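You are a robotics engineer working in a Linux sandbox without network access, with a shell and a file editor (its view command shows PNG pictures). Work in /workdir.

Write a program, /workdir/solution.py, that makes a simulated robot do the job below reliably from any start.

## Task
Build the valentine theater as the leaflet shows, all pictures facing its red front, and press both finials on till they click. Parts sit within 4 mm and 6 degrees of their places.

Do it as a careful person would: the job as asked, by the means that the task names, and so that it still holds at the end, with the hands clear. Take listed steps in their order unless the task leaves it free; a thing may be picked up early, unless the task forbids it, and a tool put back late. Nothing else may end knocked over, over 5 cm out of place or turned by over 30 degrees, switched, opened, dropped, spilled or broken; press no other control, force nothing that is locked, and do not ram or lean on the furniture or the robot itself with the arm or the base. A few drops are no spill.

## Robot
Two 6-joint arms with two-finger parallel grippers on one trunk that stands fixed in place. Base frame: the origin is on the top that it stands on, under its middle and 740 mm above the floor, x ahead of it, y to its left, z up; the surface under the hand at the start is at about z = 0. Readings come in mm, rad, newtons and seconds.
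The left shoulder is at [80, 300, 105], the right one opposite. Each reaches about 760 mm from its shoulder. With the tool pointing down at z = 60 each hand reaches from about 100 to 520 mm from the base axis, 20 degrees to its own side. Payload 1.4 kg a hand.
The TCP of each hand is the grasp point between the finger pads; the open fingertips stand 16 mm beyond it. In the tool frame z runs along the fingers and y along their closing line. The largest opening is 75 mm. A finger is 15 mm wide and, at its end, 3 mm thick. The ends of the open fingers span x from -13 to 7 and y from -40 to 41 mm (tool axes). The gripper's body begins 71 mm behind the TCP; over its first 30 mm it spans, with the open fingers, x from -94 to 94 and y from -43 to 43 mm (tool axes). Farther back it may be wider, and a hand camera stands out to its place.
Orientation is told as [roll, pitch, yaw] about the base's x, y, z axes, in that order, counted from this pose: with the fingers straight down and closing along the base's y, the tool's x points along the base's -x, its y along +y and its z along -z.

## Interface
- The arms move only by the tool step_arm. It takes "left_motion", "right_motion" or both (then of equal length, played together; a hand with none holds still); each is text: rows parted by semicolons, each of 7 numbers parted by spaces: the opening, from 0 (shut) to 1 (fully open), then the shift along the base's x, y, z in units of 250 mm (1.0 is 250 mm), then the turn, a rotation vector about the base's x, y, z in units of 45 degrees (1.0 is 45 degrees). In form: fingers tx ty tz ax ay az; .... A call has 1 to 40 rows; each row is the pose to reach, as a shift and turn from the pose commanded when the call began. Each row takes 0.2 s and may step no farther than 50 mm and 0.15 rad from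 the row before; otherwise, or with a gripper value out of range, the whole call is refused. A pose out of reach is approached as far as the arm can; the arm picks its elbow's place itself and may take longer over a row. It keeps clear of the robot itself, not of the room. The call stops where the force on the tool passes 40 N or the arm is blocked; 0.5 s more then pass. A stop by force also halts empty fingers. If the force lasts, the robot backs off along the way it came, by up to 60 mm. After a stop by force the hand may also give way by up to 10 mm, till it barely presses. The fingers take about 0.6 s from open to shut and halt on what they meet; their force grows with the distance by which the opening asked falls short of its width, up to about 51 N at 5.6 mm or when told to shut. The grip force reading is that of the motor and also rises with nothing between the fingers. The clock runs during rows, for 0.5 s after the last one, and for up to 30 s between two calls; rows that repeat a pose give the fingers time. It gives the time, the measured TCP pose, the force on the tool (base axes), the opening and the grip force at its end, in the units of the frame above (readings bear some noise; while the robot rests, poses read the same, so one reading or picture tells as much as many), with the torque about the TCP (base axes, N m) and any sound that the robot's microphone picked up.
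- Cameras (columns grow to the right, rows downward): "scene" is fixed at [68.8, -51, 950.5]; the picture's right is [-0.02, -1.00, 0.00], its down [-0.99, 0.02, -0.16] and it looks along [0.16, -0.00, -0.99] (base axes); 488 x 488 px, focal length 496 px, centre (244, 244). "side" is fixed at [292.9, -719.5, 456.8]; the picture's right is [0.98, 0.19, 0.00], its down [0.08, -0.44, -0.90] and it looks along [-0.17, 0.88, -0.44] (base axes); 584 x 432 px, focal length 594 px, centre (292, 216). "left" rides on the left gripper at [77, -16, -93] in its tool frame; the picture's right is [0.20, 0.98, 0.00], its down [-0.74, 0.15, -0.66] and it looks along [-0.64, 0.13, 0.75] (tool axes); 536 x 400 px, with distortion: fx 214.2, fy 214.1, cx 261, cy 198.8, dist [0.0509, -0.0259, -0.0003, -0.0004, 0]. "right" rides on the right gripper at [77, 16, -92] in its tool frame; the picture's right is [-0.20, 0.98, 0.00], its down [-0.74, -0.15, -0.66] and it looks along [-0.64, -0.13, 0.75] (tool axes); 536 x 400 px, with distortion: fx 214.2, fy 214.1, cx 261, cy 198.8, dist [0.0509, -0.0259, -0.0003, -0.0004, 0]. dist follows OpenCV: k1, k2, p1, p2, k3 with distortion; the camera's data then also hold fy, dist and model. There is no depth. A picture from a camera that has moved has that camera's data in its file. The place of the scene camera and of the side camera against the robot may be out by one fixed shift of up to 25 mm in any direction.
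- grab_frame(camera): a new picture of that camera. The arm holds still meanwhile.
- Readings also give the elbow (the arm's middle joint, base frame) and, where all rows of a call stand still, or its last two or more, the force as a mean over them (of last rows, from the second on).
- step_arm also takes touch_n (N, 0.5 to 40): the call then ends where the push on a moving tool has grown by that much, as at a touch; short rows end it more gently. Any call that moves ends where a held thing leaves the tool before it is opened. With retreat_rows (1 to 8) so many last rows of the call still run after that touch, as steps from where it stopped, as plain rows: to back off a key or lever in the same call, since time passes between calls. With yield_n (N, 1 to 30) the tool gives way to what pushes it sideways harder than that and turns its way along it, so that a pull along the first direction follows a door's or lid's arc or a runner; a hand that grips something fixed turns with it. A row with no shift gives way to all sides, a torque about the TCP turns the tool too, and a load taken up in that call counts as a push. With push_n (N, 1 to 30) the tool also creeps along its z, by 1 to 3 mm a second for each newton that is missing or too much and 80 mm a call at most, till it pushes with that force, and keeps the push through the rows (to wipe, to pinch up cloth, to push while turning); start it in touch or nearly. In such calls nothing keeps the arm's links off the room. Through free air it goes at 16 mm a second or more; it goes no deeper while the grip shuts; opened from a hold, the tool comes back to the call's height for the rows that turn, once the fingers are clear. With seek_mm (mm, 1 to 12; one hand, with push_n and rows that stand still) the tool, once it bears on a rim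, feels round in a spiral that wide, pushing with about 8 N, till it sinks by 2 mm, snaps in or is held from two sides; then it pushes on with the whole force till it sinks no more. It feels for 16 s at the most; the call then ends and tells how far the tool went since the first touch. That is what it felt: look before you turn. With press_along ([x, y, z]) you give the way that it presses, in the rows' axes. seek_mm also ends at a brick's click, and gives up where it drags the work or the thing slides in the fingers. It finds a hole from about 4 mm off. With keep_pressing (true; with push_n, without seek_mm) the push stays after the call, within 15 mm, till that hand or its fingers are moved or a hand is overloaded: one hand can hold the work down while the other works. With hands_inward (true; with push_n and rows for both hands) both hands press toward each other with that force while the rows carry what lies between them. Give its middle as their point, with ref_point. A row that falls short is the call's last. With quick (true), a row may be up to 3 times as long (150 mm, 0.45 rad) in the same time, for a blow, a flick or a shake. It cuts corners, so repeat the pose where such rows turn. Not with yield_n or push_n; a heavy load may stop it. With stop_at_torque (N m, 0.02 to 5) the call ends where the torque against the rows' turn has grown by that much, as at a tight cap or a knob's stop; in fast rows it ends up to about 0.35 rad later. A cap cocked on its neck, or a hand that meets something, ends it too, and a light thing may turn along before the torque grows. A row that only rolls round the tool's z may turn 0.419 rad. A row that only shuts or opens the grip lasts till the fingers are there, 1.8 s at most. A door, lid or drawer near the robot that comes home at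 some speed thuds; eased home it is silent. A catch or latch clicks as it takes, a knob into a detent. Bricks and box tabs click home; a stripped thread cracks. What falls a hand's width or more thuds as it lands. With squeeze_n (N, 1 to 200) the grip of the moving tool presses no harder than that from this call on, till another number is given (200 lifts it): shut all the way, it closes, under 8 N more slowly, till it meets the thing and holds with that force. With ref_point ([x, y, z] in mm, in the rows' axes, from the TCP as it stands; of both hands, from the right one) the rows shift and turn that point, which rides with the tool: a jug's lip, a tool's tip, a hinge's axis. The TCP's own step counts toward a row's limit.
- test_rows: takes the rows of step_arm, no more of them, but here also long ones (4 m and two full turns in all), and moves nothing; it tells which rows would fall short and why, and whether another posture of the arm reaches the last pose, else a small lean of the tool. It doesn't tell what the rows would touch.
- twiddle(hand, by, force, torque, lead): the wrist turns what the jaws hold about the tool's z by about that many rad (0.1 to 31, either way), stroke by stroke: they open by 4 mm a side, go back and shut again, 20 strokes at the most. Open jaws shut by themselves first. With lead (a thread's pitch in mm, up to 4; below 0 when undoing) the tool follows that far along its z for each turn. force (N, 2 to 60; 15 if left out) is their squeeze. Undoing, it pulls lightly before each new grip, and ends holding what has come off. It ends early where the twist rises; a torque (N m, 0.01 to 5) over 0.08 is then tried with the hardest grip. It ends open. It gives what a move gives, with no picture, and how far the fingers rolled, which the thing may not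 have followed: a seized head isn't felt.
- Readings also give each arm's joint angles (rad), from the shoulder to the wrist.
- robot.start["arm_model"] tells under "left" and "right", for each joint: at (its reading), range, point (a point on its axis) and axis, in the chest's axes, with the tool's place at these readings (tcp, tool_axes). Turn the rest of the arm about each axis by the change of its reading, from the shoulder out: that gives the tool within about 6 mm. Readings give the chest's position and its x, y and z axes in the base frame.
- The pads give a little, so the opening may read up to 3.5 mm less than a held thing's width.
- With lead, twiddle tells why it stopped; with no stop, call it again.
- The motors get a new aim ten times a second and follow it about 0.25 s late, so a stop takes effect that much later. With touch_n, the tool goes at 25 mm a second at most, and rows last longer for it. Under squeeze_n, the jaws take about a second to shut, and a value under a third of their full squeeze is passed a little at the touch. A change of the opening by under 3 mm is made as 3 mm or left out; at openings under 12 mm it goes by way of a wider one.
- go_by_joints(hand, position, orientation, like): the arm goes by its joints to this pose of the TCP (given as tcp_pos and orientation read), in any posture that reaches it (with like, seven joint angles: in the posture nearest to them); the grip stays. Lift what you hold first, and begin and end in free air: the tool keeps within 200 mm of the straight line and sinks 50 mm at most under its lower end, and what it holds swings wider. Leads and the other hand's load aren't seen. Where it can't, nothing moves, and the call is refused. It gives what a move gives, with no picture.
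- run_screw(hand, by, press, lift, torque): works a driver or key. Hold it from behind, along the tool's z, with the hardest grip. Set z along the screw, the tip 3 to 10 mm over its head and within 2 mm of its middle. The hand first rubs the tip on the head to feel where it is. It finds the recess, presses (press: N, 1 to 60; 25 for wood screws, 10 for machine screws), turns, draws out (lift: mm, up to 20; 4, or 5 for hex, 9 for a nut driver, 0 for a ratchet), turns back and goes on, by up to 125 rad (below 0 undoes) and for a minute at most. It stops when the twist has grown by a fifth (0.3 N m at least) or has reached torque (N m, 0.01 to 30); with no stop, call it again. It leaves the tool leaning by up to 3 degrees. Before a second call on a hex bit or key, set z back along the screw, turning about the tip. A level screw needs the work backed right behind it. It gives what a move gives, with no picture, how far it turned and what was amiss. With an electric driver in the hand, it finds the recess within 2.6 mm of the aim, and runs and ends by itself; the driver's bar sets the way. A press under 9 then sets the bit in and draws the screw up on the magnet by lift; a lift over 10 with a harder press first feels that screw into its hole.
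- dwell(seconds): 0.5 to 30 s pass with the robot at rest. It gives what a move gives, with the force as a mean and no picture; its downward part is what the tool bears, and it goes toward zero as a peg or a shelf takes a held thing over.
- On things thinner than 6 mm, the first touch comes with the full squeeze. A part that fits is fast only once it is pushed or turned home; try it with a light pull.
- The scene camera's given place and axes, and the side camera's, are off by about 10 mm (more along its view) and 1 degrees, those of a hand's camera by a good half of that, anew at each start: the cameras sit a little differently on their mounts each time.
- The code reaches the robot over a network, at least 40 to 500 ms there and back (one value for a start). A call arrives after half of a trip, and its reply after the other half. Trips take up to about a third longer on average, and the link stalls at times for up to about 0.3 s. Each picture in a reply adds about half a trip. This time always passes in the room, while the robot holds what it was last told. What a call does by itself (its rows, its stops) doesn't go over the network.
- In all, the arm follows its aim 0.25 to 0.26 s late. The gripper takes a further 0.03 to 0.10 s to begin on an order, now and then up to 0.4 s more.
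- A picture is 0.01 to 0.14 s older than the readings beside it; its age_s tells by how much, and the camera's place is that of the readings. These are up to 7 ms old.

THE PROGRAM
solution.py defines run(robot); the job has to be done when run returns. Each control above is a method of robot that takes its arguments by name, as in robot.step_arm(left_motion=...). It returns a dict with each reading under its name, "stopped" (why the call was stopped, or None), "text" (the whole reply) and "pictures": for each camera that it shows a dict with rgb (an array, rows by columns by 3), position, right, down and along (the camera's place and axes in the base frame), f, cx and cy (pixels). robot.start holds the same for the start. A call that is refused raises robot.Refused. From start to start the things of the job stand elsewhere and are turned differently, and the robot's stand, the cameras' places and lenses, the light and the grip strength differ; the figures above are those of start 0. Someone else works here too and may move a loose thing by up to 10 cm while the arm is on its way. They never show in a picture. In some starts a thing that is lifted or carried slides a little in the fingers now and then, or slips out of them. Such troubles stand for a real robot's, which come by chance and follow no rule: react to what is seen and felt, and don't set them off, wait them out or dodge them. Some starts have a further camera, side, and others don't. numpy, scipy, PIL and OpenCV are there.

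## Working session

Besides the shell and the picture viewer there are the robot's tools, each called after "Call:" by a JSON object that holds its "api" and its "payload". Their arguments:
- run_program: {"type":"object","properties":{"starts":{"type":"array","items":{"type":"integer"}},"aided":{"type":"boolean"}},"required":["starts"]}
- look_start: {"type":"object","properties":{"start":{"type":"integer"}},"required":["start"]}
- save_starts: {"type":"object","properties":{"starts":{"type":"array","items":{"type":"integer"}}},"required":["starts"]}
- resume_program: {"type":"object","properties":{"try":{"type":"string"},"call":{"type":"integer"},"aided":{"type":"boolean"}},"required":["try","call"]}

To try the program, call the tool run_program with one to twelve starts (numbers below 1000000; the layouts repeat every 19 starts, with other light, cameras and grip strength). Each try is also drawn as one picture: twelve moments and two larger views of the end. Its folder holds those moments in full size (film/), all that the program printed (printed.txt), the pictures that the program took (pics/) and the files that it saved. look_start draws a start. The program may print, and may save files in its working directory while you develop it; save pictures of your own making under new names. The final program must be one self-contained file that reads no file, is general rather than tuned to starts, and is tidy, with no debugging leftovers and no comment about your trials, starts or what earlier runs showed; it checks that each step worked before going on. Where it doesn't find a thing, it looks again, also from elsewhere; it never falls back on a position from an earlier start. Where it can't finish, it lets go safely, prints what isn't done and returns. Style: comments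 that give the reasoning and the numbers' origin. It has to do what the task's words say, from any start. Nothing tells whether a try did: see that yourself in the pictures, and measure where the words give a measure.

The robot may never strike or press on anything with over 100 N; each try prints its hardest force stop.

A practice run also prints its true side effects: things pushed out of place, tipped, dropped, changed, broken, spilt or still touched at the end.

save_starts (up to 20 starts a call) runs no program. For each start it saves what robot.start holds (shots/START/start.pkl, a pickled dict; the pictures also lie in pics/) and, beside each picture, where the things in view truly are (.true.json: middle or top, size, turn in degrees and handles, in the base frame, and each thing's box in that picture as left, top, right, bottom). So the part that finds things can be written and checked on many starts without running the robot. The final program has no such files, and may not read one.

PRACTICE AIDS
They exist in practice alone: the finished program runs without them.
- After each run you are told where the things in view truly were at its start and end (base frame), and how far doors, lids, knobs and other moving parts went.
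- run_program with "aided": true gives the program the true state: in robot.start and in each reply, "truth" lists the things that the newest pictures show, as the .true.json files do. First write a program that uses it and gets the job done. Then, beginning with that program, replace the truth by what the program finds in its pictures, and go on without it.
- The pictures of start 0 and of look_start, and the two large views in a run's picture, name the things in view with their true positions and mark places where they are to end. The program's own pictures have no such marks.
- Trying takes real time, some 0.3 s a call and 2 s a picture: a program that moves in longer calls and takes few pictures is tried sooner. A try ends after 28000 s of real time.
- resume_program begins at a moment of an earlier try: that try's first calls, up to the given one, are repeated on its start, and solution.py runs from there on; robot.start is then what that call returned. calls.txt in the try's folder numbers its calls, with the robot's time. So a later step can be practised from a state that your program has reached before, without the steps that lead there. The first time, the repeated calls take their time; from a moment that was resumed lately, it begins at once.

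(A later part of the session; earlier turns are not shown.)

```bash
cd /workdir && ls -la . src dev runs && cat src/a_geom.py src/b_model.py
```

```text
.:
total 52
drwxr-xr-x  9 agent agent 4096 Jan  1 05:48 .
drwxr-xr-x 22 root  root  4096 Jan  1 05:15 ..
drwxr-xr-x  2 agent agent 4096 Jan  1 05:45 dev
drwxr-xr-x  2 agent agent 4096 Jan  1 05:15 pics
drwxr-xr-x  7 agent agent 4096 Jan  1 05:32 runs
drwxr-xr-x 21 agent agent 4096 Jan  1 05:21 shots
-rw-r--r--  1 agent agent 8339 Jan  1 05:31 solution.py
drwxr-xr-x  2 agent agent 4096 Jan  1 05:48 src
drwxr-xr-x  3 agent agent 4096 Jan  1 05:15 start0
drwxr-xr-x  2 agent agent 4096 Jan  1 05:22 tmp

dev:
total 123488
drwxr-xr-x 2 agent agent      4096 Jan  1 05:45 .
drwxr-xr-x 9 agent agent      4096 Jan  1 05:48 ..
-rw-r--r-- 1 agent agent      1165 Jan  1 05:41 cal.pkl
-rw-r--r-- 1 agent agent      1493 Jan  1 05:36 dbg.py
-rw-r--r-- 1 agent agent      2710 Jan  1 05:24 exp1.py
-rw-r--r-- 1 agent agent      5077 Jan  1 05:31 exp2.py
-rw-r--r-- 1 agent agent      1790 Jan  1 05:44 g.pkl
-rw-r--r-- 1 agent agent      4142 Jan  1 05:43 geo.py
-rw-r--r-- 1 agent agent      3262 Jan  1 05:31 kin.py
-rw-r--r-- 1 agent agent       840 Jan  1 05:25 mont.py
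-rw-r--r-- 1 agent agent      2206 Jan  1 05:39 ortho.py
-rw-r--r-- 1 agent agent       714 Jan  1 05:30 t1.py
-rw-r--r-- 1 agent agent      1300 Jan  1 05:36 t2.py
-rw-r--r-- 1 agent agent      2076 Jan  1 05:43 t3.py
-rw-r--r-- 1 agent agent      1571 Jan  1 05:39 t4.py
-rw-r--r-- 1 agent agent      2314 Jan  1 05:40 t5.py
-rw-r--r-- 1 agent agent      3343 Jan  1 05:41 t6.py
-rw-r--r-- 1 agent agent      3026 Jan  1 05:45 t7.py
-rw-r--r-- 1 agent agent 126354570 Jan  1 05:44 views.pkl
-rw-r--r-- 1 agent agent     11512 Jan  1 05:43 vis.py

runs:
total 28
drwxr-xr-x 7 agent agent 4096 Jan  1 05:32 .
drwxr-xr-x 9 agent agent 4096 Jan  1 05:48 ..
drwxr-xr-x 3 agent agent 4096 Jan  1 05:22 002_start2
drwxr-xr-x 4 agent agent 4096 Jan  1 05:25 003_start16
drwxr-xr-x 4 agent agent 4096 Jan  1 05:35 004_start12
drwxr-xr-x 4 agent agent 4096 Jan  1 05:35 004_start13
drwxr-xr-x 4 agent agent 4096 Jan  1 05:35 004_start3

src:
total 52
drwxr-xr-x 2 agent agent  4096 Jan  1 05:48 .
drwxr-xr-x 9 agent agent  4096 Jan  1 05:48 ..
-rw-r--r-- 1 agent agent  2619 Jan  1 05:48 a_geom.py
-rw-r--r-- 1 agent agent 10325 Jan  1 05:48 b_model.py
-rw-r--r-- 1 agent agent 12055 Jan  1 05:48 c_vision.py
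-rw-r--r-- 1 agent agent  3909 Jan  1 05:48 d_arm.py
-rw-r--r-- 1 agent agent  9602 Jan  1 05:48 e_belief.py
"""Builds the valentine theater.

The arms' readings are off by millimetres and degrees, and the parts fit with about 0.4 mm to a side.  So all
is measured by eye: a model of the kit is laid over the edges in every picture, and one Kalman filter learns
from that where the parts are and how each arm errs.  What is left over is found by feel.

Lengths are in mm.  Places are told in the board's frame: the origin on the table under the board's middle,
x from the red front toward the leaflet, y to the left, z up.  A part's own frame has its origin in the middle
of its foot, and the board's axes when it stands with its picture to the front.
"""
import math

import cv2
import numpy as np
from scipy.ndimage import gaussian_filter1d
from scipy.spatial import ConvexHull
from scipy.spatial.transform import Rotation

# ---------------------------------------------------------------- poses
# A pose is a 4 x 4 matrix; a twist is a shift and a rotation vector, six numbers.

DEG = math.pi / 180
DOWN = np.diag([-1.0, 1.0, -1.0])  # the tool's axes with the fingers straight down


def rot(vector):
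    return cv2.Rodrigues(np.asarray(vector, float))[0]


def rx(degrees):
    return rot([degrees * DEG, 0, 0])


def ry(degrees):
    return rot([0, degrees * DEG, 0])


def rz(degrees):
    return rot([0, 0, degrees * DEG])


def pose(R=None, at=(0, 0, 0)):
    T = np.eye(4)
    if R is not None:
        T[:3, :3] = R
    T[:3, 3] = at
    return T


def shift(x, y, z):
    return pose(None, (x, y, z))


def inv(T):
    return pose(T[:3, :3].T, -T[:3, :3].T @ T[:3, 3])


def apply(T, points):
    return np.asarray(points, float) @ T[:3, :3].T + T[:3, 3]


def nudge(T, twist):
    """T shifted, and turned about its own origin."""
    return pose(rot(twist[3:]) @ T[:3, :3], T[:3, 3] + twist[:3])


def gap(A, B):
    """The twist that nudges B onto A."""
    return np.r_[A[:3, 3] - B[:3, 3], Rotation.from_matrix(A[:3, :3] @ B[:3, :3].T).as_rotvec()]


def carry(arm):
    """Turns a twist about one point into the twist about a second point, which lies at arm from the first."""
    M = np.eye(6)
    M[:3, 3:] = [[0, arm[2], -arm[1]], [-arm[2], 0, arm[0]], [arm[1], -arm[0], 0]]
    return M


def both(R):
    """Turns a twist's two halves by R."""
    return np.kron(np.eye(2), R)


def spread(mm, degrees):
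    """The covariance of a twist with these standard deviations (one for all axes, or three)."""
    return np.diag(np.r_[np.ones(3) * mm, np.ones(3) * degrees * DEG] ** 2)


def heading(T):
    return math.atan2(T[1, 0], T[0, 0]) / DEG


def norm(vector):
    return float(np.linalg.norm(vector))


# ---------------------------------------------------------------- the kit and the hand
# Sizes were measured by fitting these shapes to many close views.  Colours need only be about right: they
# tell which way an edge's contrast goes.

COLOURS = dict(table=(128, 118, 112), board=(196, 172, 132), stage=(210, 170, 122), red=(182, 72, 84),
               wall=(222, 212, 196), groove=(62, 58, 52), slot=(105, 80, 58), paper=(205, 198, 192),
               peg=(200, 150, 95), holder=(188, 165, 125), rim=(225, 220, 218), hearts=(205, 180, 180),
               hole=(70, 40, 36), black=(62, 60, 60), pink=(225, 165, 195), yellow=(200, 175, 80),
               curtain=(150, 50, 62), blue=(130, 180, 225), green=(90, 140, 95), gold=(150, 112, 45),
               heart=(215, 185, 80), cat=(205, 195, 198), room=(150, 147, 143))


class Solid:
    """The convex hull of some points.  Without a colour it only hides what is behind it.  Of a smooth one
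    just the outline shows.  xp='red' paints the face that looks along +x, yn='red' the one along -y."""

    def __init__(self, points, colour, smooth=False, edges=True, **faces):
        self.points = np.array(points, float)
        hull = ConvexHull(self.points)
        _, first, face = np.unique(np.round(hull.equations, 4) + 0.0, axis=0, return_index=True, return_inverse=True)
        self.normals, self.offsets = hull.equations[first, :3], hull.equations[first, 3]
        self.smooth, self.painted = smooth, colour is not None
        self.colours = np.tile(np.array(COLOURS[colour or 'black'], float), (len(first), 1))
        for (axis, sign), paint in faces.items():
            self.colours[self.normals[:, 'xyz'.index(axis)] * (1 if sign == 'p' else -1) > 0.9] = COLOURS[paint]
        face = face.ravel()
        found = [(*np.delete(corners, k), face[i], face[j]) for i, corners in enumerate(hull.simplices)
                 for k, j in enumerate(hull.neighbors[i]) if face[i] < face[j]]
        self.edges = np.array(found if edges and self.painted else [], int).reshape(-1, 4)  # 2 points, 2 faces


def box(xs, ys, zs, colour, **more):
    return Solid([(x, y, z) for x in xs for y in ys for z in zs], colour, **more)


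def lathe(profile, colour, x=0, y=0, sides=16):
    """An upright round solid from (radius, height) pairs."""
    turns = np.arange(sides) * 2 * math.pi / sides
    return Solid([(x + r * math.cos(a), y + r * math.sin(a), z) for r, z in profile for a in turns], colour, smooth=True)


def cutout(outline, colour, **more):
    """A convex piece of 3 mm sheet from its (y, z) outline."""
    return Solid([(x, y, z) for y, z in outline for x in (-1.5, 1.5)], colour, **more)


class Shape:
    """What a thing looks like (solids), and the boxes (x, y and z ranges) that the arms keep clear of."""

    def __init__(self, solids, *boxes):
        self.solids = solids
        self.boxes = np.array(boxes, float).reshape(-1, 3, 2)
        grids = [np.meshgrid(*[np.linspace(a, b, 2 + int((b - a) / 16)) for a, b in ranges]) for ranges in self.boxes]
        self.cloud = np.concatenate([np.stack(g, -1).reshape(-1, 3) for g in grids]) if 0 < self.boxes.size < 20 else None


BOARD_TOP, SLOT_FLOOR, STAGE_TOP, WALL_TOP, ROOF_TOP = 6.0, 12.0, 26.0, 134.0, 138.5
MIDDLE, WALL_Y, PEG_Y, GROOVE_STEP = 10.1, 63.5, 66.1, 22.0  # of the built theater
RACK = dict(pink=-25, yellow=13, curtain=51, blue=89, green=127)  # x of the cards' holders, which are at y = -195
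CARDS = ('blue', 'yellow', 'green', 'pink', 'curtain')  # the leaflet's steps 3 to 7, from the back to the front


def stage_shape():
    # The top edges are rounded, so the slots' rims show 0.8 mm under the top.
    z, y0, y1, x0, x1 = (SLOT_FLOOR, 25.2), 56.64, 70.36, -51.9, 72.1
    return Shape([box((-86, 82), (-82, 82), (BOARD_TOP, SLOT_FLOOR), 'stage'),
                  box((-72, x1), (-y1, y1), (BOARD_TOP, SLOT_FLOOR + 0.05), 'slot', edges=False),
                  box((x0, x1), (-y0, y0), z, 'stage', yp='slot', yn='slot'),
                  box((x1, 82), (-y1, y1), z, 'stage', xn='slot'),
                  box((x0, 82), (y1, 82), z, 'stage', yn='slot'),
                  box((x0, 82), (-82, -y1), z, 'stage', yp='slot'),
                  box((-86, x0), (-18.5, 82), z, 'red', yn='hole', xp='hole'),
                  box((-86, x0), (-82, -41.5), z, 'red', yp='hole', xp='hole'),
                  box((-86, -71.85), (-41.5, -18.5), z, 'red', xp='hole'),
                  box((-68.3, x0), (-41.5, -18.5), z, 'red', xn='hole')],
                 ((-86, 82), (-82, 82), (BOARD_TOP, STAGE_TOP)))


def board_shape():
    solids = [box((-160, 160), (-300, 300), (0, BOARD_TOP), 'board')]
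    for s in (-1, 1):
        solids += [box((37, 107), (y + 7.8 * s, y + 15.6 * s), (BOARD_TOP, 16.7), 'holder') for y in (150, 230)]
        solids += [box((x + 2.1 * s, x + 8.1 * s), (y - 11, y + 11), (BOARD_TOP, 18.1), 'holder')
                   for x in RACK.values() for y in (-240, -150)]
        solids += [box((-100 + 2.1 * s, -100 + 8.1 * s), (y - 14, y + 14), (BOARD_TOP, 16), 'holder', edges=False)
                   for y in (-188, -262)]
    return Shape(solids, ((-160, 160), (-300, 300), (0, BOARD_TOP)), ((37, 107), (134, 246), (0, 17)),
                 ((-33, 135), (-251, -139), (0, 19)), ((-108, -92), (-276, -174), (0, 16)))


def wall_shape():
    cuts = [-61.9] + [k * GROOVE_STEP + s * 1.68 for k in range(-2, 3) for s in (-1, 1)] + [61.9]
    ribs = [box(cuts[2 * k:2 * k + 2], (-6.44, -0.8), (15, 122.3), 'wall',
                xn='groove' if k > 0 else 'wall', xp='groove' if k < 5 else 'wall') for k in range(6)]
    return Shape(ribs + [box((-61.9, 61.9), (-0.8, 6.72), (0, 122.3), 'wall', yp='hearts', yn='groove'),
                         box((-61.9, 61.9), (-6.44, -0.8), (0, 15), 'wall', zp='groove'),
                         lathe([(3.55, 122.3), (3.55, 136.5), (2.8, 138.8), (1.2, 140)], 'peg', y=2.6)],
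                 ((-62, 62), (-6.5, 6.5), (0, 122)), ((-3.5, 3.5), (-1, 6), (122, 140)))


def roof_shape():
    z = (4.45, 20)
    return Shape([box((-65.9, 65.9), (-80.2, 80.2), (0, 4.45), 'red'),
                  box((-8.9, 8.9), (10.3, 30.1), z, 'red', yn='hole'), box((-8.9, 8.9), (-30.1, -10.3), z, 'red', yp='hole'),
                  box((1.9, 8.9), (-10.3, 10.3), z, 'red', xn='hole'), box((-8.9, -1.9), (-10.3, 10.3), z, 'red', xp='hole'),
                  box((-1.9, 1.9), (-10.3, 10.3), (4.45, 4.6), 'hole', edges=False)]
                 + [lathe([(4.36, 3), (4.36, 4.47)], 'slot', y=y) for y in (-66.2, 66.2)],
                 ((-66, 66), (-80, 80), (0, 4.5)), ((-9, 9), (-30, 30), (4.5, 20.5)))


def card_shape(colour):
    return Shape([box((-1.5, 1.5), (-62, 62), (0, 108.1), 'rim', xn=colour, xp=colour)], ((-1.5, 1.5), (-62, 62), (0, 108)))


def finial_shape():
    ball = [(10.5 * math.sin(a), 23.5 - 10.5 * math.cos(a)) for a in np.radians(np.arange(30, 180, 20))]
    return Shape([lathe(ball, 'gold'), lathe([(7.5, 0), (7.5, 15)], 'gold')],
                 ((-7, 7), (-7, 7), (0, 15)), ((-9.5, 9.5), (-9.5, 9.5), (15, 34)))


def cat_shape():
    return Shape([cutout([(-10.5, 0), (10.5, 0), (10.5, 18), (-10.5, 18)], 'cat'),
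                  cutout([(-5.5, 18), (5.5, 18), (5.5, 29), (-5.5, 29)], 'cat'),
                  cutout([(-10, 29), (10, 29), (11.5, 46), (9, 57), (-9, 57), (-11.5, 46)], 'cat'),
                  cutout([(-7, 57), (7, 57), (9, 69), (4, 75), (-5, 75), (-11, 69)], 'cat')],
                 ((-1.5, 1.5), (-11.5, 11.5), (0, 75)))


def heart_shape():
    lobe = [(11 + 14 * math.cos(a), 44.5 + 14 * math.sin(a)) for a in np.radians(np.arange(-45, 160, 22.5))] + [(0, 12)]
    return Shape([cutout([(-10, 0), (10, 0), (10, 24), (-10, 24)], 'heart')]
                 + [cutout([(s * y, z) for y, z in lobe], 'heart') for s in (-1, 1)],
                 ((-1.5, 1.5), (-10, 10), (0, 26)), ((-1.5, 1.5), (-25, 25), (26, 58.5)))


SHAPES = dict(board=board_shape(), stage=stage_shape(), wall_a=wall_shape(), wall_b=wall_shape(), roof=roof_shape(),
              finial_a=finial_shape(), finial_b=finial_shape(), cat=cat_shape(), heart=heart_shape(),
              **{colour: card_shape(colour) for colour in CARDS})
# The table, the room's wall behind the leaflet, and the cloth to the left of the board.
SHAPES['room'] = Shape([box((-450, 420), (-700, 700), (-20, 0), 'table', edges=False)],
                       ((-900, 900), (-900, 900), (-50, 0)), ((400, 450), (-900, 900), (0, 900)),
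                       ((-140, 160), (335, 540), (0, 55)), ((330, 375), (-215, 215), (0, 265)))
# The leaflet, in a frame whose x runs up its slope.
SHAPES['leaflet'] = Shape([box((0, 325), (-210, 210), (-3, 0), 'paper', edges=False)], ((0, 327), (-220, 220), (-40, 2)))
LEAFLET = pose(ry(-54.2), (168, 0, 0))

# A finger's cross-sections in the tool frame: z, then its x range, then its y range outward from the pad.
FINGER = np.array([(13.6, -6, 6.5, -0.2, 2.3), (-13.7, -28, 7.1, 0.5, 6.8), (-32, -43.7, 7.2, 1.4, 14.4),
                   (-53.4, -90, 7.3, 2.3, 23.2)])


def finger_solids(side):
    return [Solid([(x, side * y, z) for z, *ranges in FINGER[k:k + 2] for x in ranges[:2] for y in ranges[2:]], 'black')
            for k in range(3)] + [box((-95, 8), (side * 2, side * 26), (-72, -52), None)]


def finger_cloud():
    """Points on the finger that lies on the tool's +y side."""
    points = []
    for z in (15.5, 9, 2, -5, -13, -22, -32, -42, -52, -62):
        back, front, inner, outer = (np.interp(-z, -FINGER[:, 0], FINGER[:, k]) for k in range(1, 5))
        points += [(x, y, z) for x in np.linspace(back, front, 2 + int((front - back) / 14)) for y in (inner, outer)]
    return np.array(points)


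FINGERS = {side: finger_solids(side) for side in (-1, 1)}
FINGER_CLOUD = finger_cloud()
PALM = [box((-94, 8), (-47, 47), (-90, -59), None), box((-88, -12), (-31, 31), (-200, -90), None)]
STALK = [Solid([(x + a, y + b, z + c) for x, y, z, r in ((-15, 0, -127, 6), (82, 0, -112, 28))
                for a in (-r, r) for b in (-r, r) for c in (-r, r)], None)]
# Balls (x, y, z, radius) round the rails, the motor and the camera's stalk.
PALM_BALLS = np.array([(x, y, -75, 16) for x in (-78, -55, -32, -9) for y in (-31, -10, 10, 31)]
                      + [(-44, 0, -105, 33), (-44, 0, -135, 33), (-80, 0, -103, 19), (10, 0, -123, 13), (40, 0, -118, 16)], float)
```

```bash
cd /workdir && cat src/c_vision.py src/d_arm.py src/e_belief.py
```

```text
# ---------------------------------------------------------------- pictures
# Picture points (uv) are counted from the optical centre and free of distortion, until pixels are read.

class View:
    """One picture, and where its camera is believed to be (T: the axes right, down and along)."""

    def __init__(self, name, picture):
        self.name = name
        self.image = np.ascontiguousarray(picture['rgb'], np.float32) / 128
        self.f = np.array([picture['f'], picture.get('fy', picture['f'])], float)
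        self.centre = np.array([picture['cx'], picture['cy']], float) - 0.5
        self.dist = np.array(picture.get('dist', np.zeros(5)), float)
        U, _, V = np.linalg.svd(np.array([picture['right'], picture['down'], picture['along']], float).T)
        self.T = pose(U @ V, picture['position'])

    def project(self, points):
        local = (np.asarray(points, float) - self.T[:3, 3]) @ self.T[:3, :3]
        return local[..., :2] / np.maximum(local[..., 2:], 1e-3) * self.f, local[..., 2]

    def pixels(self, uv):
        x, y = uv[..., 0] / self.f[0], uv[..., 1] / self.f[1]
        k1, k2, p1, p2, k3 = self.dist[:5]
        r2 = np.minimum(x * x + y * y, 2.9)  # beyond the picture's corners the polynomial would fold back
        gain = 1 + r2 * (k1 + r2 * (k2 + r2 * k3))
        return np.stack([x * gain + 2 * p1 * x * y + p2 * (r2 + 2 * x * x),
                         y * gain + 2 * p2 * x * y + p1 * (r2 + 2 * y * y)], -1) * self.f + self.centre

    def inside(self, uv, rim=1):
        p = self.pixels(uv)
        return ((p > rim) & (p < np.array(self.image.shape[1::-1]) - 1 - rim)).all(-1)

    def read(self, uv):
        p = self.pixels(uv).astype(np.float32)
        return cv2.remap(self.image, p[..., 0], p[..., 1], cv2.INTER_LINEAR, borderMode=cv2.BORDER_REPLICATE)


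def cast(view, uv, bodies):
    """Depth, colour and the body's number (-1: nothing, -2: unpainted) along the rays through uv.
    bodies: name -> (solids, pose)."""
    rays = np.c_[uv / view.f, np.ones(len(uv))] @ view.T[:3, :3].T
    depth, owner = np.full(len(uv), np.inf), np.full(len(uv), -1)
    colour = np.tile(np.array(COLOURS['room'], float), (len(uv), 1))
    u, v = np.ascontiguousarray(uv.T)
    for number, (solids, T) in enumerate(bodies.values()):
        eye = (view.T[:3, 3] - T[:3, 3]) @ T[:3, :3]
        for solid in solids:
            corners, z = view.project(apply(T, solid.points))
            if z.max() < 5:
                continue
            low, high = corners.min(0), corners.max(0)
            i = np.flatnonzero((u >= low[0]) & (u <= high[0]) & (v >= low[1]) & (v <= high[1]) | (z.min() < 5))
            if not len(i):
                continue
            normals = solid.normals @ T[:3, :3].T
            slope = rays[i] @ normals.T
            facing = slope < -1e-9
            reach = -(solid.normals @ eye + solid.offsets) / np.where(facing, slope, np.maximum(slope, 1e-9))
            entries = np.where(facing, reach, -np.inf)
            face, entry = entries.argmax(1), entries.max(1)
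            hit = (entry > 5) & (entry < np.where(facing, np.inf, reach).min(1)) & (entry < depth[i])
            depth[i[hit]], owner[i[hit]] = entry[hit], (number if solid.painted else -2)
            colour[i[hit]] = (solid.colours * (0.7 + 0.3 * normals[:, 2:]))[face[hit]]  # the light comes from above
    return depth, colour, owner


HALF = 10  # a profile across an edge has this many half-pixel steps to each side
WINDOW = np.exp(-0.5 * ((np.arange(2 * HALF - 1) - HALF + 1) / 4.8) ** 2).astype(np.float32)


class Edges:
    """Points on the edges of the named bodies that should show in a view, each with the colour steps that the
    model expects across it."""

    def __init__(self, view, bodies, names, spacing=6.0):
        self.view = view
        A, B, body = self.segments(view, bodies, names)
        (a, za), (b, zb) = view.project(A), view.project(B)
        length = np.linalg.norm(b - a, axis=1)
        count = np.where(length > 1.5, np.maximum(1, length // spacing), 0).astype(int)
        line = np.repeat(np.arange(len(a)), count)
        s = (np.arange(len(line)) - np.repeat(np.cumsum(count) - count, count) + 0.5) / count[line]
        uv = a[line] + (b - a)[line] * s[:, None]
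        s = s * za[line] / (s * za[line] + (1 - s) * zb[line])  # the same share, in space
        z = za[line] + (zb - za)[line] * s
        across = (b - a)[line, ::-1] * [-1, 1] / length[line, None]
        i = np.flatnonzero(view.inside(uv, 4))
        depth = cast(view, np.r_[uv[i] + 0.02 * across[i], uv[i] - 0.02 * across[i]], bodies)[0]
        i = i[depth.reshape(2, -1).max(0) > z[i] - 0.4]
        steps = (np.arange(2 * HALF) - HALF + 0.5) / 2
        depth, colour, owner = cast(view, (uv[i, None] + across[i, None] * steps[:, None]).reshape(-1, 2), bodies)
        depth, owner = depth.reshape(-1, 2 * HALF), owner.reshape(-1, 2 * HALF)
        jumps = np.diff(np.log(colour + 25).reshape(-1, 2 * HALF, 3), axis=1)
        # Leave out edges without contrast, and those that run close behind another thing's outline.
        behind = ((owner != body[line[i], None]) & (depth < z[i, None] - 4))[:, HALF - 5:HALF + 5].any(1)
        keep = (np.linalg.norm(jumps[:, HALF - 1], axis=1) > 0.1) & ~(owner == -2).any(1) & ~behind
        i = i[keep]
        self.uv, self.across, self.line, self.z = uv[i], across[i], line[i], z[i]
        self.body = np.array(list(bodies))[body[self.line]]
        self.points = A[self.line] + (B - A)[self.line] * s[i, None]
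        template = gaussian_filter1d(jumps[keep], 2.0, axis=1, mode='constant')  # the lenses blur by about a pixel
        self.template = template / np.sqrt((template ** 2).sum(2) @ WINDOW)[:, None, None]
        # How many pixels each point goes across its edge for a millimetre along each axis.
        self.pull = np.c_[self.across * view.f, -(self.across * self.uv).sum(1)] / self.z[:, None] @ view.T[:3, :3].T

    @staticmethod
    def segments(view, bodies, names):
        """The ends and body numbers of the edges that face the camera, cut off 30 mm before it."""
        rows = [np.zeros((0, 7))]
        for number, (name, (solids, T)) in enumerate(bodies.items()):
            eye = (view.T[:3, 3] - T[:3, 3]) @ T[:3, :3]
            for solid in solids if name in names else ():
                shown = (solid.normals @ eye + solid.offsets > 0)[solid.edges[:, 2:]].sum(1)
                ends = apply(T, solid.points)[solid.edges[shown == 1 if solid.smooth else shown >= 1, :2]]
                rows.append(np.c_[ends.reshape(-1, 6), np.full(len(ends), number)])
        rows = np.concatenate(rows)
        rows = rows[np.maximum(view.project(rows[:, :3])[1], view.project(rows[:, 3:6])[1]) > 31]
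        A, B = rows[:, :3], rows[:, 3:6]
        za, zb = view.project(A)[1][:, None], view.project(B)[1][:, None]
        cut = A + (B - A) * (30 - za) / (zb - za + 1e-9)
        return np.where(za < 30, cut, A), np.where(zb < 30, cut, B), rows[:, 6].astype(int)

    def moves(self, origin):
        """How far each point goes across its edge for a twist about origin."""
        return np.c_[self.pull, np.cross(self.points - origin, self.pull)]

    def match(self, reach):
        """Finds, up to reach pixels to either side of each point, the places that look like its edge."""
        k = self.middle = int(2 * reach) + 2
        steps = (np.arange(2 * (HALF + k)) - HALF - k + 0.5) / 2
        line = self.uv[:, None] + self.across[:, None] * steps[:, None]
        along = self.across[:, None, ::-1] * [1, -1]
        real = sum(self.view.read(line + along * o) for o in range(-2, 3)) / 5
        level = gaussian_filter1d(real, 4.0, axis=1)[:, HALF:HALF + 2 * k + 1] + 0.2
        real = gaussian_filter1d(np.diff(real, axis=1), 1.2, axis=1)
        windows = np.lib.stride_tricks.sliding_window_view
        dots = np.einsum('nsck,nkc->nsc', windows(real, len(WINDOW), axis=1), (self.template * WINDOW[:, None]).astype(np.float32))
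        energy = (windows(real ** 2, len(WINDOW), axis=1) @ WINDOW / level ** 2).sum(2)
        # The likeness is taken on relative steps, which light and colour cast don't change; the place on the
        # plain ones, which don't draw it toward the dark side.
        likeness = (dots / level).sum(2) / np.sqrt(energy + 0.06 ** 2) * self.view.inside(line[:, HALF:HALF + 2 * k + 1])
        d = dots.sum(2)
        before, here, after = d[:, :-2], d[:, 1:-1], d[:, 2:]
        self.merit = np.pad((here > before) & (here >= after), ((0, 0), (1, 1))) * (likeness > 0.35) * likeness ** 2
        self.offset = np.tile((np.arange(2 * k + 1) - k) / 2, (len(d), 1))
        self.offset[:, 1:-1] += np.clip(0.25 * (after - before) / np.maximum(2 * here - before - after, 1e-6), -0.25, 0.25)

    def pick(self, expected, width):
        """Each point's best match within about width of the expected offset: its offset, and its merit (0 to 1)."""
        merit = self.merit * np.exp(-0.5 * ((self.offset - expected[:, None]) / width) ** 2)
        return self.offset[np.arange(len(merit)), merit.argmax(1)], merit.max(1)

    def search(self, i, J, start, cov, rng):
        """The change of state, likely under cov, that lays most of the points i on matching edges.  J tells how
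        the state moves them, start their offsets so far.  Random guesses, ever closer round the best ones."""
        values, vectors = np.linalg.eigh(cov)
        L = vectors * np.sqrt(np.maximum(values, 0))
        _, sizes, V = np.linalg.svd(J @ L / math.sqrt(len(J)), full_matrices=False)
        sizes = sizes[:int(np.clip((sizes > 0.4).sum(), 1, 8))]
        L = L @ V[:len(sizes)].T
        guesses = np.r_[np.zeros((1, len(sizes))), 1.2 * rng.normal(size=(3000, len(sizes)))]
        width = max(1.0, 0.22 * sizes[0])
        every = slice(None, None, 1 + len(i) // 400)
        for _ in range(6):
            table = gaussian_filter1d(self.merit[i[every]], 2 * width, axis=1, mode='constant') * 5 * width
            table -= table.mean(1, keepdims=True)
            column = np.rint(2 * (guesses @ (J[every] @ L).T + start[every])).astype(int) + self.middle
            gain = table[np.arange(len(table)), np.clip(column, 0, 2 * self.middle)].mean(1) - 0.003 * (guesses ** 2).sum(1)
            guesses = np.repeat(guesses[np.argsort(-gain)[:24]], 40, 0)
            guesses[1:] += rng.normal(size=guesses[1:].shape) * np.minimum(0.5 * width / sizes, 0.6)
            width = max(0.8, 0.7 * width)
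        return L @ guesses[0]


def overhead(view, z, xs, ys, step):
    """The picture redrawn as a map of the level z; rows go along x and columns along y."""
    X, Y = np.meshgrid(np.arange(*xs, step), np.arange(*ys, step), indexing='ij')
    uv, depth = view.project(np.stack([X, Y, np.full(X.shape, z)], -1))
    return view.read(uv) * (view.inside(uv) & (depth > 0))[..., None], X, Y


def red_plates(view, z, size, xs, ys, count):
    """The poses, best first, at which a level red plate of this size may lie at the height z."""
    image, X, Y = overhead(view, z, xs, ys, 3.0)
    r, g, b = np.moveaxis(image + 0.05, -1, 0)
    red = np.clip((r / np.maximum(g, b) - 1.4) / 0.4, 0, 1).astype(np.float32)  # the paint has 2, wood 1.25
    u, v = np.meshgrid(*[np.arange(-135, 136, 3.0)] * 2, indexing='ij')
    best, turn = np.full(red.shape, -1.0), np.zeros(red.shape)
    for degrees in range(-90, 90, 3):
        c, s = math.cos(degrees * DEG), math.sin(degrees * DEG)
        out = np.maximum(np.abs(c * u + s * v) - size[0] / 2, np.abs(c * v - s * u) - size[1] / 2)
        plate, rim = out < 0, (out > 3) & (out < 18)
        score = cv2.filter2D(red, -1, (plate / plate.sum() - rim / rim.sum()).astype(np.float32), borderType=cv2.BORDER_CONSTANT)
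        turn[score > best] = degrees
        best = np.maximum(best, score)
    found = []
    while len(found) < count and best.max() > 0.25:
        i = np.unravel_index(best.argmax(), best.shape)
        found.append(pose(rz(turn[i]), (X[i], Y[i], 0)))
        best[np.hypot(X - X[i], Y - Y[i]) < 45] = 0
    return found


# ---------------------------------------------------------------- an arm's geometry
# From robot.start["arm_model"].  Angles are counted as on the right arm, the fifth from its middle.

UPPER_ARM, FOREARM, CROOK, WRIST, TOOL = 264.0, 252.24, 0.2402, 73.9, np.array([43.9, 0.0, 166.5])
# The elbow is kept from straightening, where the robot's own solver gives up.
LIMITS = np.array([(-2.4, 2.4), (-1.2, 2.05), (0.48, 2.9), (-1.535, 1.535), (-1.535, 1.535), (-2.059, 2.059)])
SIDE = dict(left=1, right=-1)
OTHER = dict(left='right', right='left')


def spin(axis, angles):
    R = np.zeros(np.shape(angles) + (3, 3))
    i, j = (axis + 1) % 3, (axis + 2) % 3
    R[..., axis, axis] = 1
    R[..., i, i] = R[..., j, j] = np.cos(angles)
    R[..., j, i], R[..., i, j] = np.sin(angles), -np.sin(angles)
    return R


class Links:
    """The places of an arm's joints for the angles q (one set, or a row of them); base is its first joint's pose."""

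    def __init__(self, base, q):
        self.swing = base[:3, :3] @ spin(2, q[..., 0])
        self.upper = self.swing @ spin(1, q[..., 1])
        self.fore = self.swing @ spin(1, q[..., 1] + q[..., 2] - CROOK)
        self.last = self.swing @ spin(1, q[..., 1] + q[..., 2] + q[..., 3])
        self.R = self.last @ spin(0, q[..., 4]) @ spin(2, q[..., 5])
        self.shoulder = base[:3, 3] + 20 * self.swing[..., 0]
        self.elbow = self.shoulder + UPPER_ARM * self.upper[..., 2]
        self.wrist = self.elbow + FOREARM * self.fore[..., 2]
        self.knuckle = self.wrist + WRIST * self.last[..., 2]
        self.tcp = self.knuckle + self.R @ TOOL
        self.pivots = (base[:3, 3], self.shoulder, self.elbow, self.wrist, self.knuckle, self.knuckle)
        self.axes = (base[:3, 2], *[self.swing[..., 1]] * 3, self.last[..., 0], self.R[..., 2])

    def tool(self):
        return pose(self.R, self.tcp)

    def jacobian(self):
        return np.r_[np.cross(self.axes, self.tcp - np.array(self.pivots)).T, np.array(self.axes).T]

    def sag(self):
        """How far each joint gives under the arm's weight, beyond what its motor reads (rad)."""
        kilos = np.array([1.3, 1.2, 0.45, 0.4, 0.7])
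        middles = np.array([(self.shoulder + self.elbow) / 2, 0.45 * self.elbow + 0.55 * self.wrist,
                            (self.wrist + self.knuckle) / 2, self.knuckle + 15 * self.R[:, 2], self.knuckle + 75 * self.R[:, 2]])
        levers = [kilos[k:] @ (middles[k:] - self.pivots[k + 1]) for k in range(5)]
        torques = 0.00981 * (np.cross(levers, (0, 0, -1)) * self.axes[1:]).sum(1)
        return np.r_[0, torques * (0.0007, 0.001, 0.0045, 0.0125, 0)]  # rad for each N m, fitted to camera poses


def solve(base, T):
    """The joint angles that put the tool at T.  Out of reach, the elbow comes out straight, beyond its limit."""
    T = inv(base) @ T
    x, y, z = T[:3, 3] - T[:3, :3] @ TOOL
    swing = math.atan2(y, x)
    R = spin(2, -swing) @ T[:3, :3]
    pitch = (math.atan2(R[0, 2], R[2, 2]) + math.pi / 2) % (2 * math.pi) - math.pi / 2
    out, up = math.hypot(x, y) - 20 - WRIST * math.sin(pitch), z - WRIST * math.cos(pitch)
    bend = math.acos(min(1, max(-1, (out ** 2 + up ** 2 - UPPER_ARM ** 2 - FOREARM ** 2) / (2 * UPPER_ARM * FOREARM))))
    lean = math.atan2(out, up) - math.atan2(FOREARM * math.sin(bend), UPPER_ARM + FOREARM * math.cos(bend))
    return np.array([swing, lean, bend + CROOK, pitch - lean - bend - CROOK,
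                     math.asin(min(1, max(-1, -R[1, 2]))), math.atan2(R[1, 0], R[1, 1])])


def leeway(q):
    """The least distance of any joint from its limits (rad)."""
    return float(np.minimum(q - LIMITS[:, 0], LIMITS[:, 1] - q).min())


LINK_SOLIDS = dict(upper=[box((-45, 45), (-45, 45), (-60, UPPER_ARM + 45), None)],
                   fore=[box((-75, 35), (-42, 42), (-40, FOREARM + 40), None)],
                   last=[box((-85, 36), (-36, 36), (-36, WRIST + 36), None)])


# ---------------------------------------------------------------- what is known, and how well

SLACK = spread(0.6, 0.13)  # what the model of an arm's errors leaves unexplained in a new posture


class Belief:
    """A Kalman filter.  Each entry has six degrees of freedom, and is a pose or a list of six numbers:
    a thing's or a fixed camera's pose (a held part's in the tool frame), and for each hand its base, the
    offsets of its joints, its camera's mount and its slack (a twist of the tool)."""

    def __init__(self):
        self.value, self.span, self.cov = {}, {}, np.zeros((0, 0))
        self.holder = {}  # part -> the hand that it rides with
        self.angles, self.opening, self.play = {}, {}, dict(left=0.0, right=0.0)
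        self.rng = np.random.default_rng(0)

    def set(self, name, value, cov):
        """Starts an entry afresh, unrelated to the others."""
        if name not in self.span:
            self.span[name] = slice(len(self.cov), len(self.cov) + 6)
            self.cov = np.pad(self.cov, (0, 6))
        s = self.span[name]
        self.value[name] = np.array(value, float)
        self.cov[s, :] = self.cov[:, s] = 0
        self.cov[s, s] = cov

    def loosen(self, name, cov):
        self.cov[self.span[name], self.span[name]] += cov

    def changed(self, values, change):
        return {name: (nudge if v.ndim == 2 else np.add)(v, change[self.span[name]]) for name, v in values.items()}

    def read_arm(self, hand, angles, opening):
        """Takes a hand's new readings.  Its slack is kept over a short way and forgotten over a long one."""
        step = angles - self.angles.get(hand, angles)
        self.angles[hand], self.opening[hand] = angles, opening
        self.play[hand] = float(np.clip(self.play[hand] - 0.5 * step[0], -0.0013, 0.0013))  # the first joint's backlash
        if hand + ' slack' in self.span:
            kept, s = math.exp(-norm(step) / 0.35), self.span[hand + ' slack']
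            self.value[hand + ' slack'] *= kept
            self.cov[s, :] *= kept
            self.cov[:, s] *= kept
            self.cov[s, s] += (1 - kept ** 2) * SLACK

    def error(self, hand, angles):
        """By how much the true angles exceed the read ones."""
        return self.value[hand + ' joints'] + Links(self.value[hand + ' base'], angles).sag() + np.eye(6)[0] * self.play[hand]

    def links(self, hand):
        return Links(self.value[hand + ' base'], self.angles[hand] + self.error(hand, self.angles[hand]))

    def tool(self, hand):
        return nudge(self.links(hand).tool(), self.value[hand + ' slack'])

    def angles_for(self, hand, T):
        """The angles that the motors read when the tool truly is at T."""
        q = solve(self.value[hand + ' base'], T)
        return q - self.error(hand, q - self.value[hand + ' joints'])

    def rider(self, name):
        """The hand that a part or a camera rides with, if any."""
        return self.holder.get(name) or next((hand for hand in SIDE if name == hand + ' camera'), None)

    def pose(self, name):
        hand = self.rider(name)
        return self.tool(hand) @ self.value[name] if hand else self.value[name]

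    def tool_rows(self, hand):
        """How the state twists the tool."""
        rows, links = np.zeros((6, len(self.cov))), self.links(hand)
        rows[:, self.span[hand + ' base']] = carry(links.tcp - self.value[hand + ' base'][:3, 3])
        rows[:, self.span[hand + ' joints']] = links.jacobian()
        rows[:, self.span[hand + ' slack']] = np.eye(6)
        return rows

    def rows(self, name):
        """How the state twists a thing or a camera."""
        rows, hand = np.zeros((6, len(self.cov))), self.rider(name)
        R = self.tool(hand)[:3, :3] if hand else np.eye(3)
        rows[:, self.span[name]] = both(R)
        return rows + carry(R @ self.value[name][:3, 3]) @ self.tool_rows(hand) if hand else rows

    def doubt(self, name):
        rows = self.rows(name)
        return rows @ self.cov @ rows.T

    def hand_over(self, part, hand, cov):
        """From now on the part rides with this hand, or with none; cov is its doubt in the board's axes."""
        T = self.pose(part)
        self.holder.pop(part, None)
        if hand:
            self.holder[part] = hand
            tool = self.tool(hand)
            T, cov = inv(tool) @ T, both(tool[:3, :3].T) @ cov @ both(tool[:3, :3])
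        self.set(part, T, cov)

    def things(self):
        return [name for name in SHAPES if name in self.value]

    def bodies(self, camera):
        """All that this camera may see: name -> (solids, pose)."""
        bodies = {name: (SHAPES[name].solids, self.pose(name)) for name in self.things()}
        for hand in SIDE:
            if hand + ' base' in self.value:
                links, tool = self.links(hand), self.tool(hand)
                for side in (-1, 1):
                    bodies[f'{hand} finger {side}'] = (FINGERS[side], tool @ shift(0, side * self.opening[hand] / 2, 0))
                bodies[hand + ' palm'] = (PALM if camera == hand + ' camera' else PALM + STALK, tool)
                for link, start in (('upper', links.shoulder), ('fore', links.elbow), ('last', links.wrist)):
                    bodies[f'{hand} {link}'] = (LINK_SOLIDS[link], pose(getattr(links, link), start))
        return bodies

    def edges(self, view, names):
        """The named things' edges in a view, and how the state moves each of their points."""
        view.T = self.pose(view.name)
        bodies = self.bodies(view.name)
        E = Edges(view, bodies, names)
        J = -E.moves(view.T[:3, 3]) @ self.rows(view.name)
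        for name in set(E.body):
            if name in self.span:
                moves = E.moves(bodies[name][1][:3, 3])[E.body == name] @ self.rows(name)
            else:  # a finger
                hand = name.split()[0]
                moves = E.moves(self.tool(hand)[:3, 3])[E.body == name] @ self.tool_rows(hand)
            J[E.body == name] += moves
        # A point is good to 0.45 px; the points of one edge share 0.2 px and 0.12 mm of bias besides.
        E.weight = 1 / (0.45 ** 2 + np.bincount(E.line)[E.line] * (0.2 ** 2 + (0.12 * view.f[0] / E.z) ** 2))
        return E, J

    @staticmethod
    def refine(sets, change, mean, cov, widths):
        """Gauss-Newton from change on, under the prior (mean, cov).  sets: edges, their rows, the points to use."""
        for width in widths:
            H, pull = np.zeros(cov.shape), np.zeros(len(cov))
            for E, J, used in sets:
                offset, merit = E.pick(J @ change, width)
                weighted = J.T * (merit * E.weight * used)
                H, pull = H + weighted @ J, pull + weighted @ (offset - J @ mean)
            after = np.linalg.solve(np.eye(len(cov)) + cov @ H, cov)
            change = mean + after @ pull
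        return change, (after + after.T) / 2

    def catch(self, views, names, unsure):
        """A first, wide-reaching fit: in each view the camera by the things that are known well, then each
        unsure thing by itself.  Gives the change of state and leaves the filter as it was."""
        before, cov, total = self.value, self.cov, np.zeros(len(self.cov))
        for view in views:
            E, J = self.edges(view, names)
            doubt = np.sqrt(((J @ cov) * J).sum(1))
            if len(doubt) < 8 or np.percentile(doubt, 98) < 1.0:
                continue
            E.match(np.clip(3 * np.percentile(doubt, 98), 5, 45))
            change = np.zeros(len(cov))
            for used in [~np.isin(E.body, unsure)] + [E.body == name for name in unsure]:
                i = np.flatnonzero(used)
                if len(i) < 8:
                    continue
                guess = change
                if np.percentile(((J[i] @ cov) * J[i]).sum(1), 90) > 1:
                    guess = change + E.search(i, J[i], J[i] @ change, cov, self.rng)
                guess, after = self.refine([(E, J, used)], guess, change, cov, (1.5, 1.0))
                if E.pick(J @ guess, 1.5)[1][i].mean() > 0.3:
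                    change, cov = guess, 0.97 * after + 0.03 * cov * (np.abs(J @ guess).max() > 8)
            total += change
            self.value = self.changed(before, total)
        self.value = before
        return total

    def see(self, views, unsure=(), names=None):
        """Learns from pictures that were taken with nothing moving.  Gives, for each thing and each camera, how
        well its edges were met (0 to 1; a right fit has over 0.5) and how many points told so."""
        names = names or self.things()
        before, total = self.value, self.catch(views, names, unsure)
        for _ in range(4):
            self.value = self.changed(before, total)
            sets = [(E, J) for E, J in (self.edges(view, names) for view in views) if len(J)]
            for E, J in sets:
                E.match(3)
            change, cov = self.refine([(E, J, 1) for E, J in sets], 0 * total, -total, self.cov, (1.6, 1.2, 0.9, 0.8))
            total = total + change
            if all(np.percentile(np.abs(J @ change), 97) < 0.8 for E, J in sets):
                break
        self.value, self.cov = self.changed(before, total), cov
        merits = {name: [] for name in [*names, *[view.name for view in views]]}
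        for E, J in sets:
            merit = E.pick(J @ change, 1.0)[1]
            merits[E.view.name] += list(merit)
            for name in set(E.body):
                merits[name] += list(merit[E.body == name])
        return {name: (float(np.mean(m)) if m else 0.0, len(m)) for name, m in merits.items()}
```

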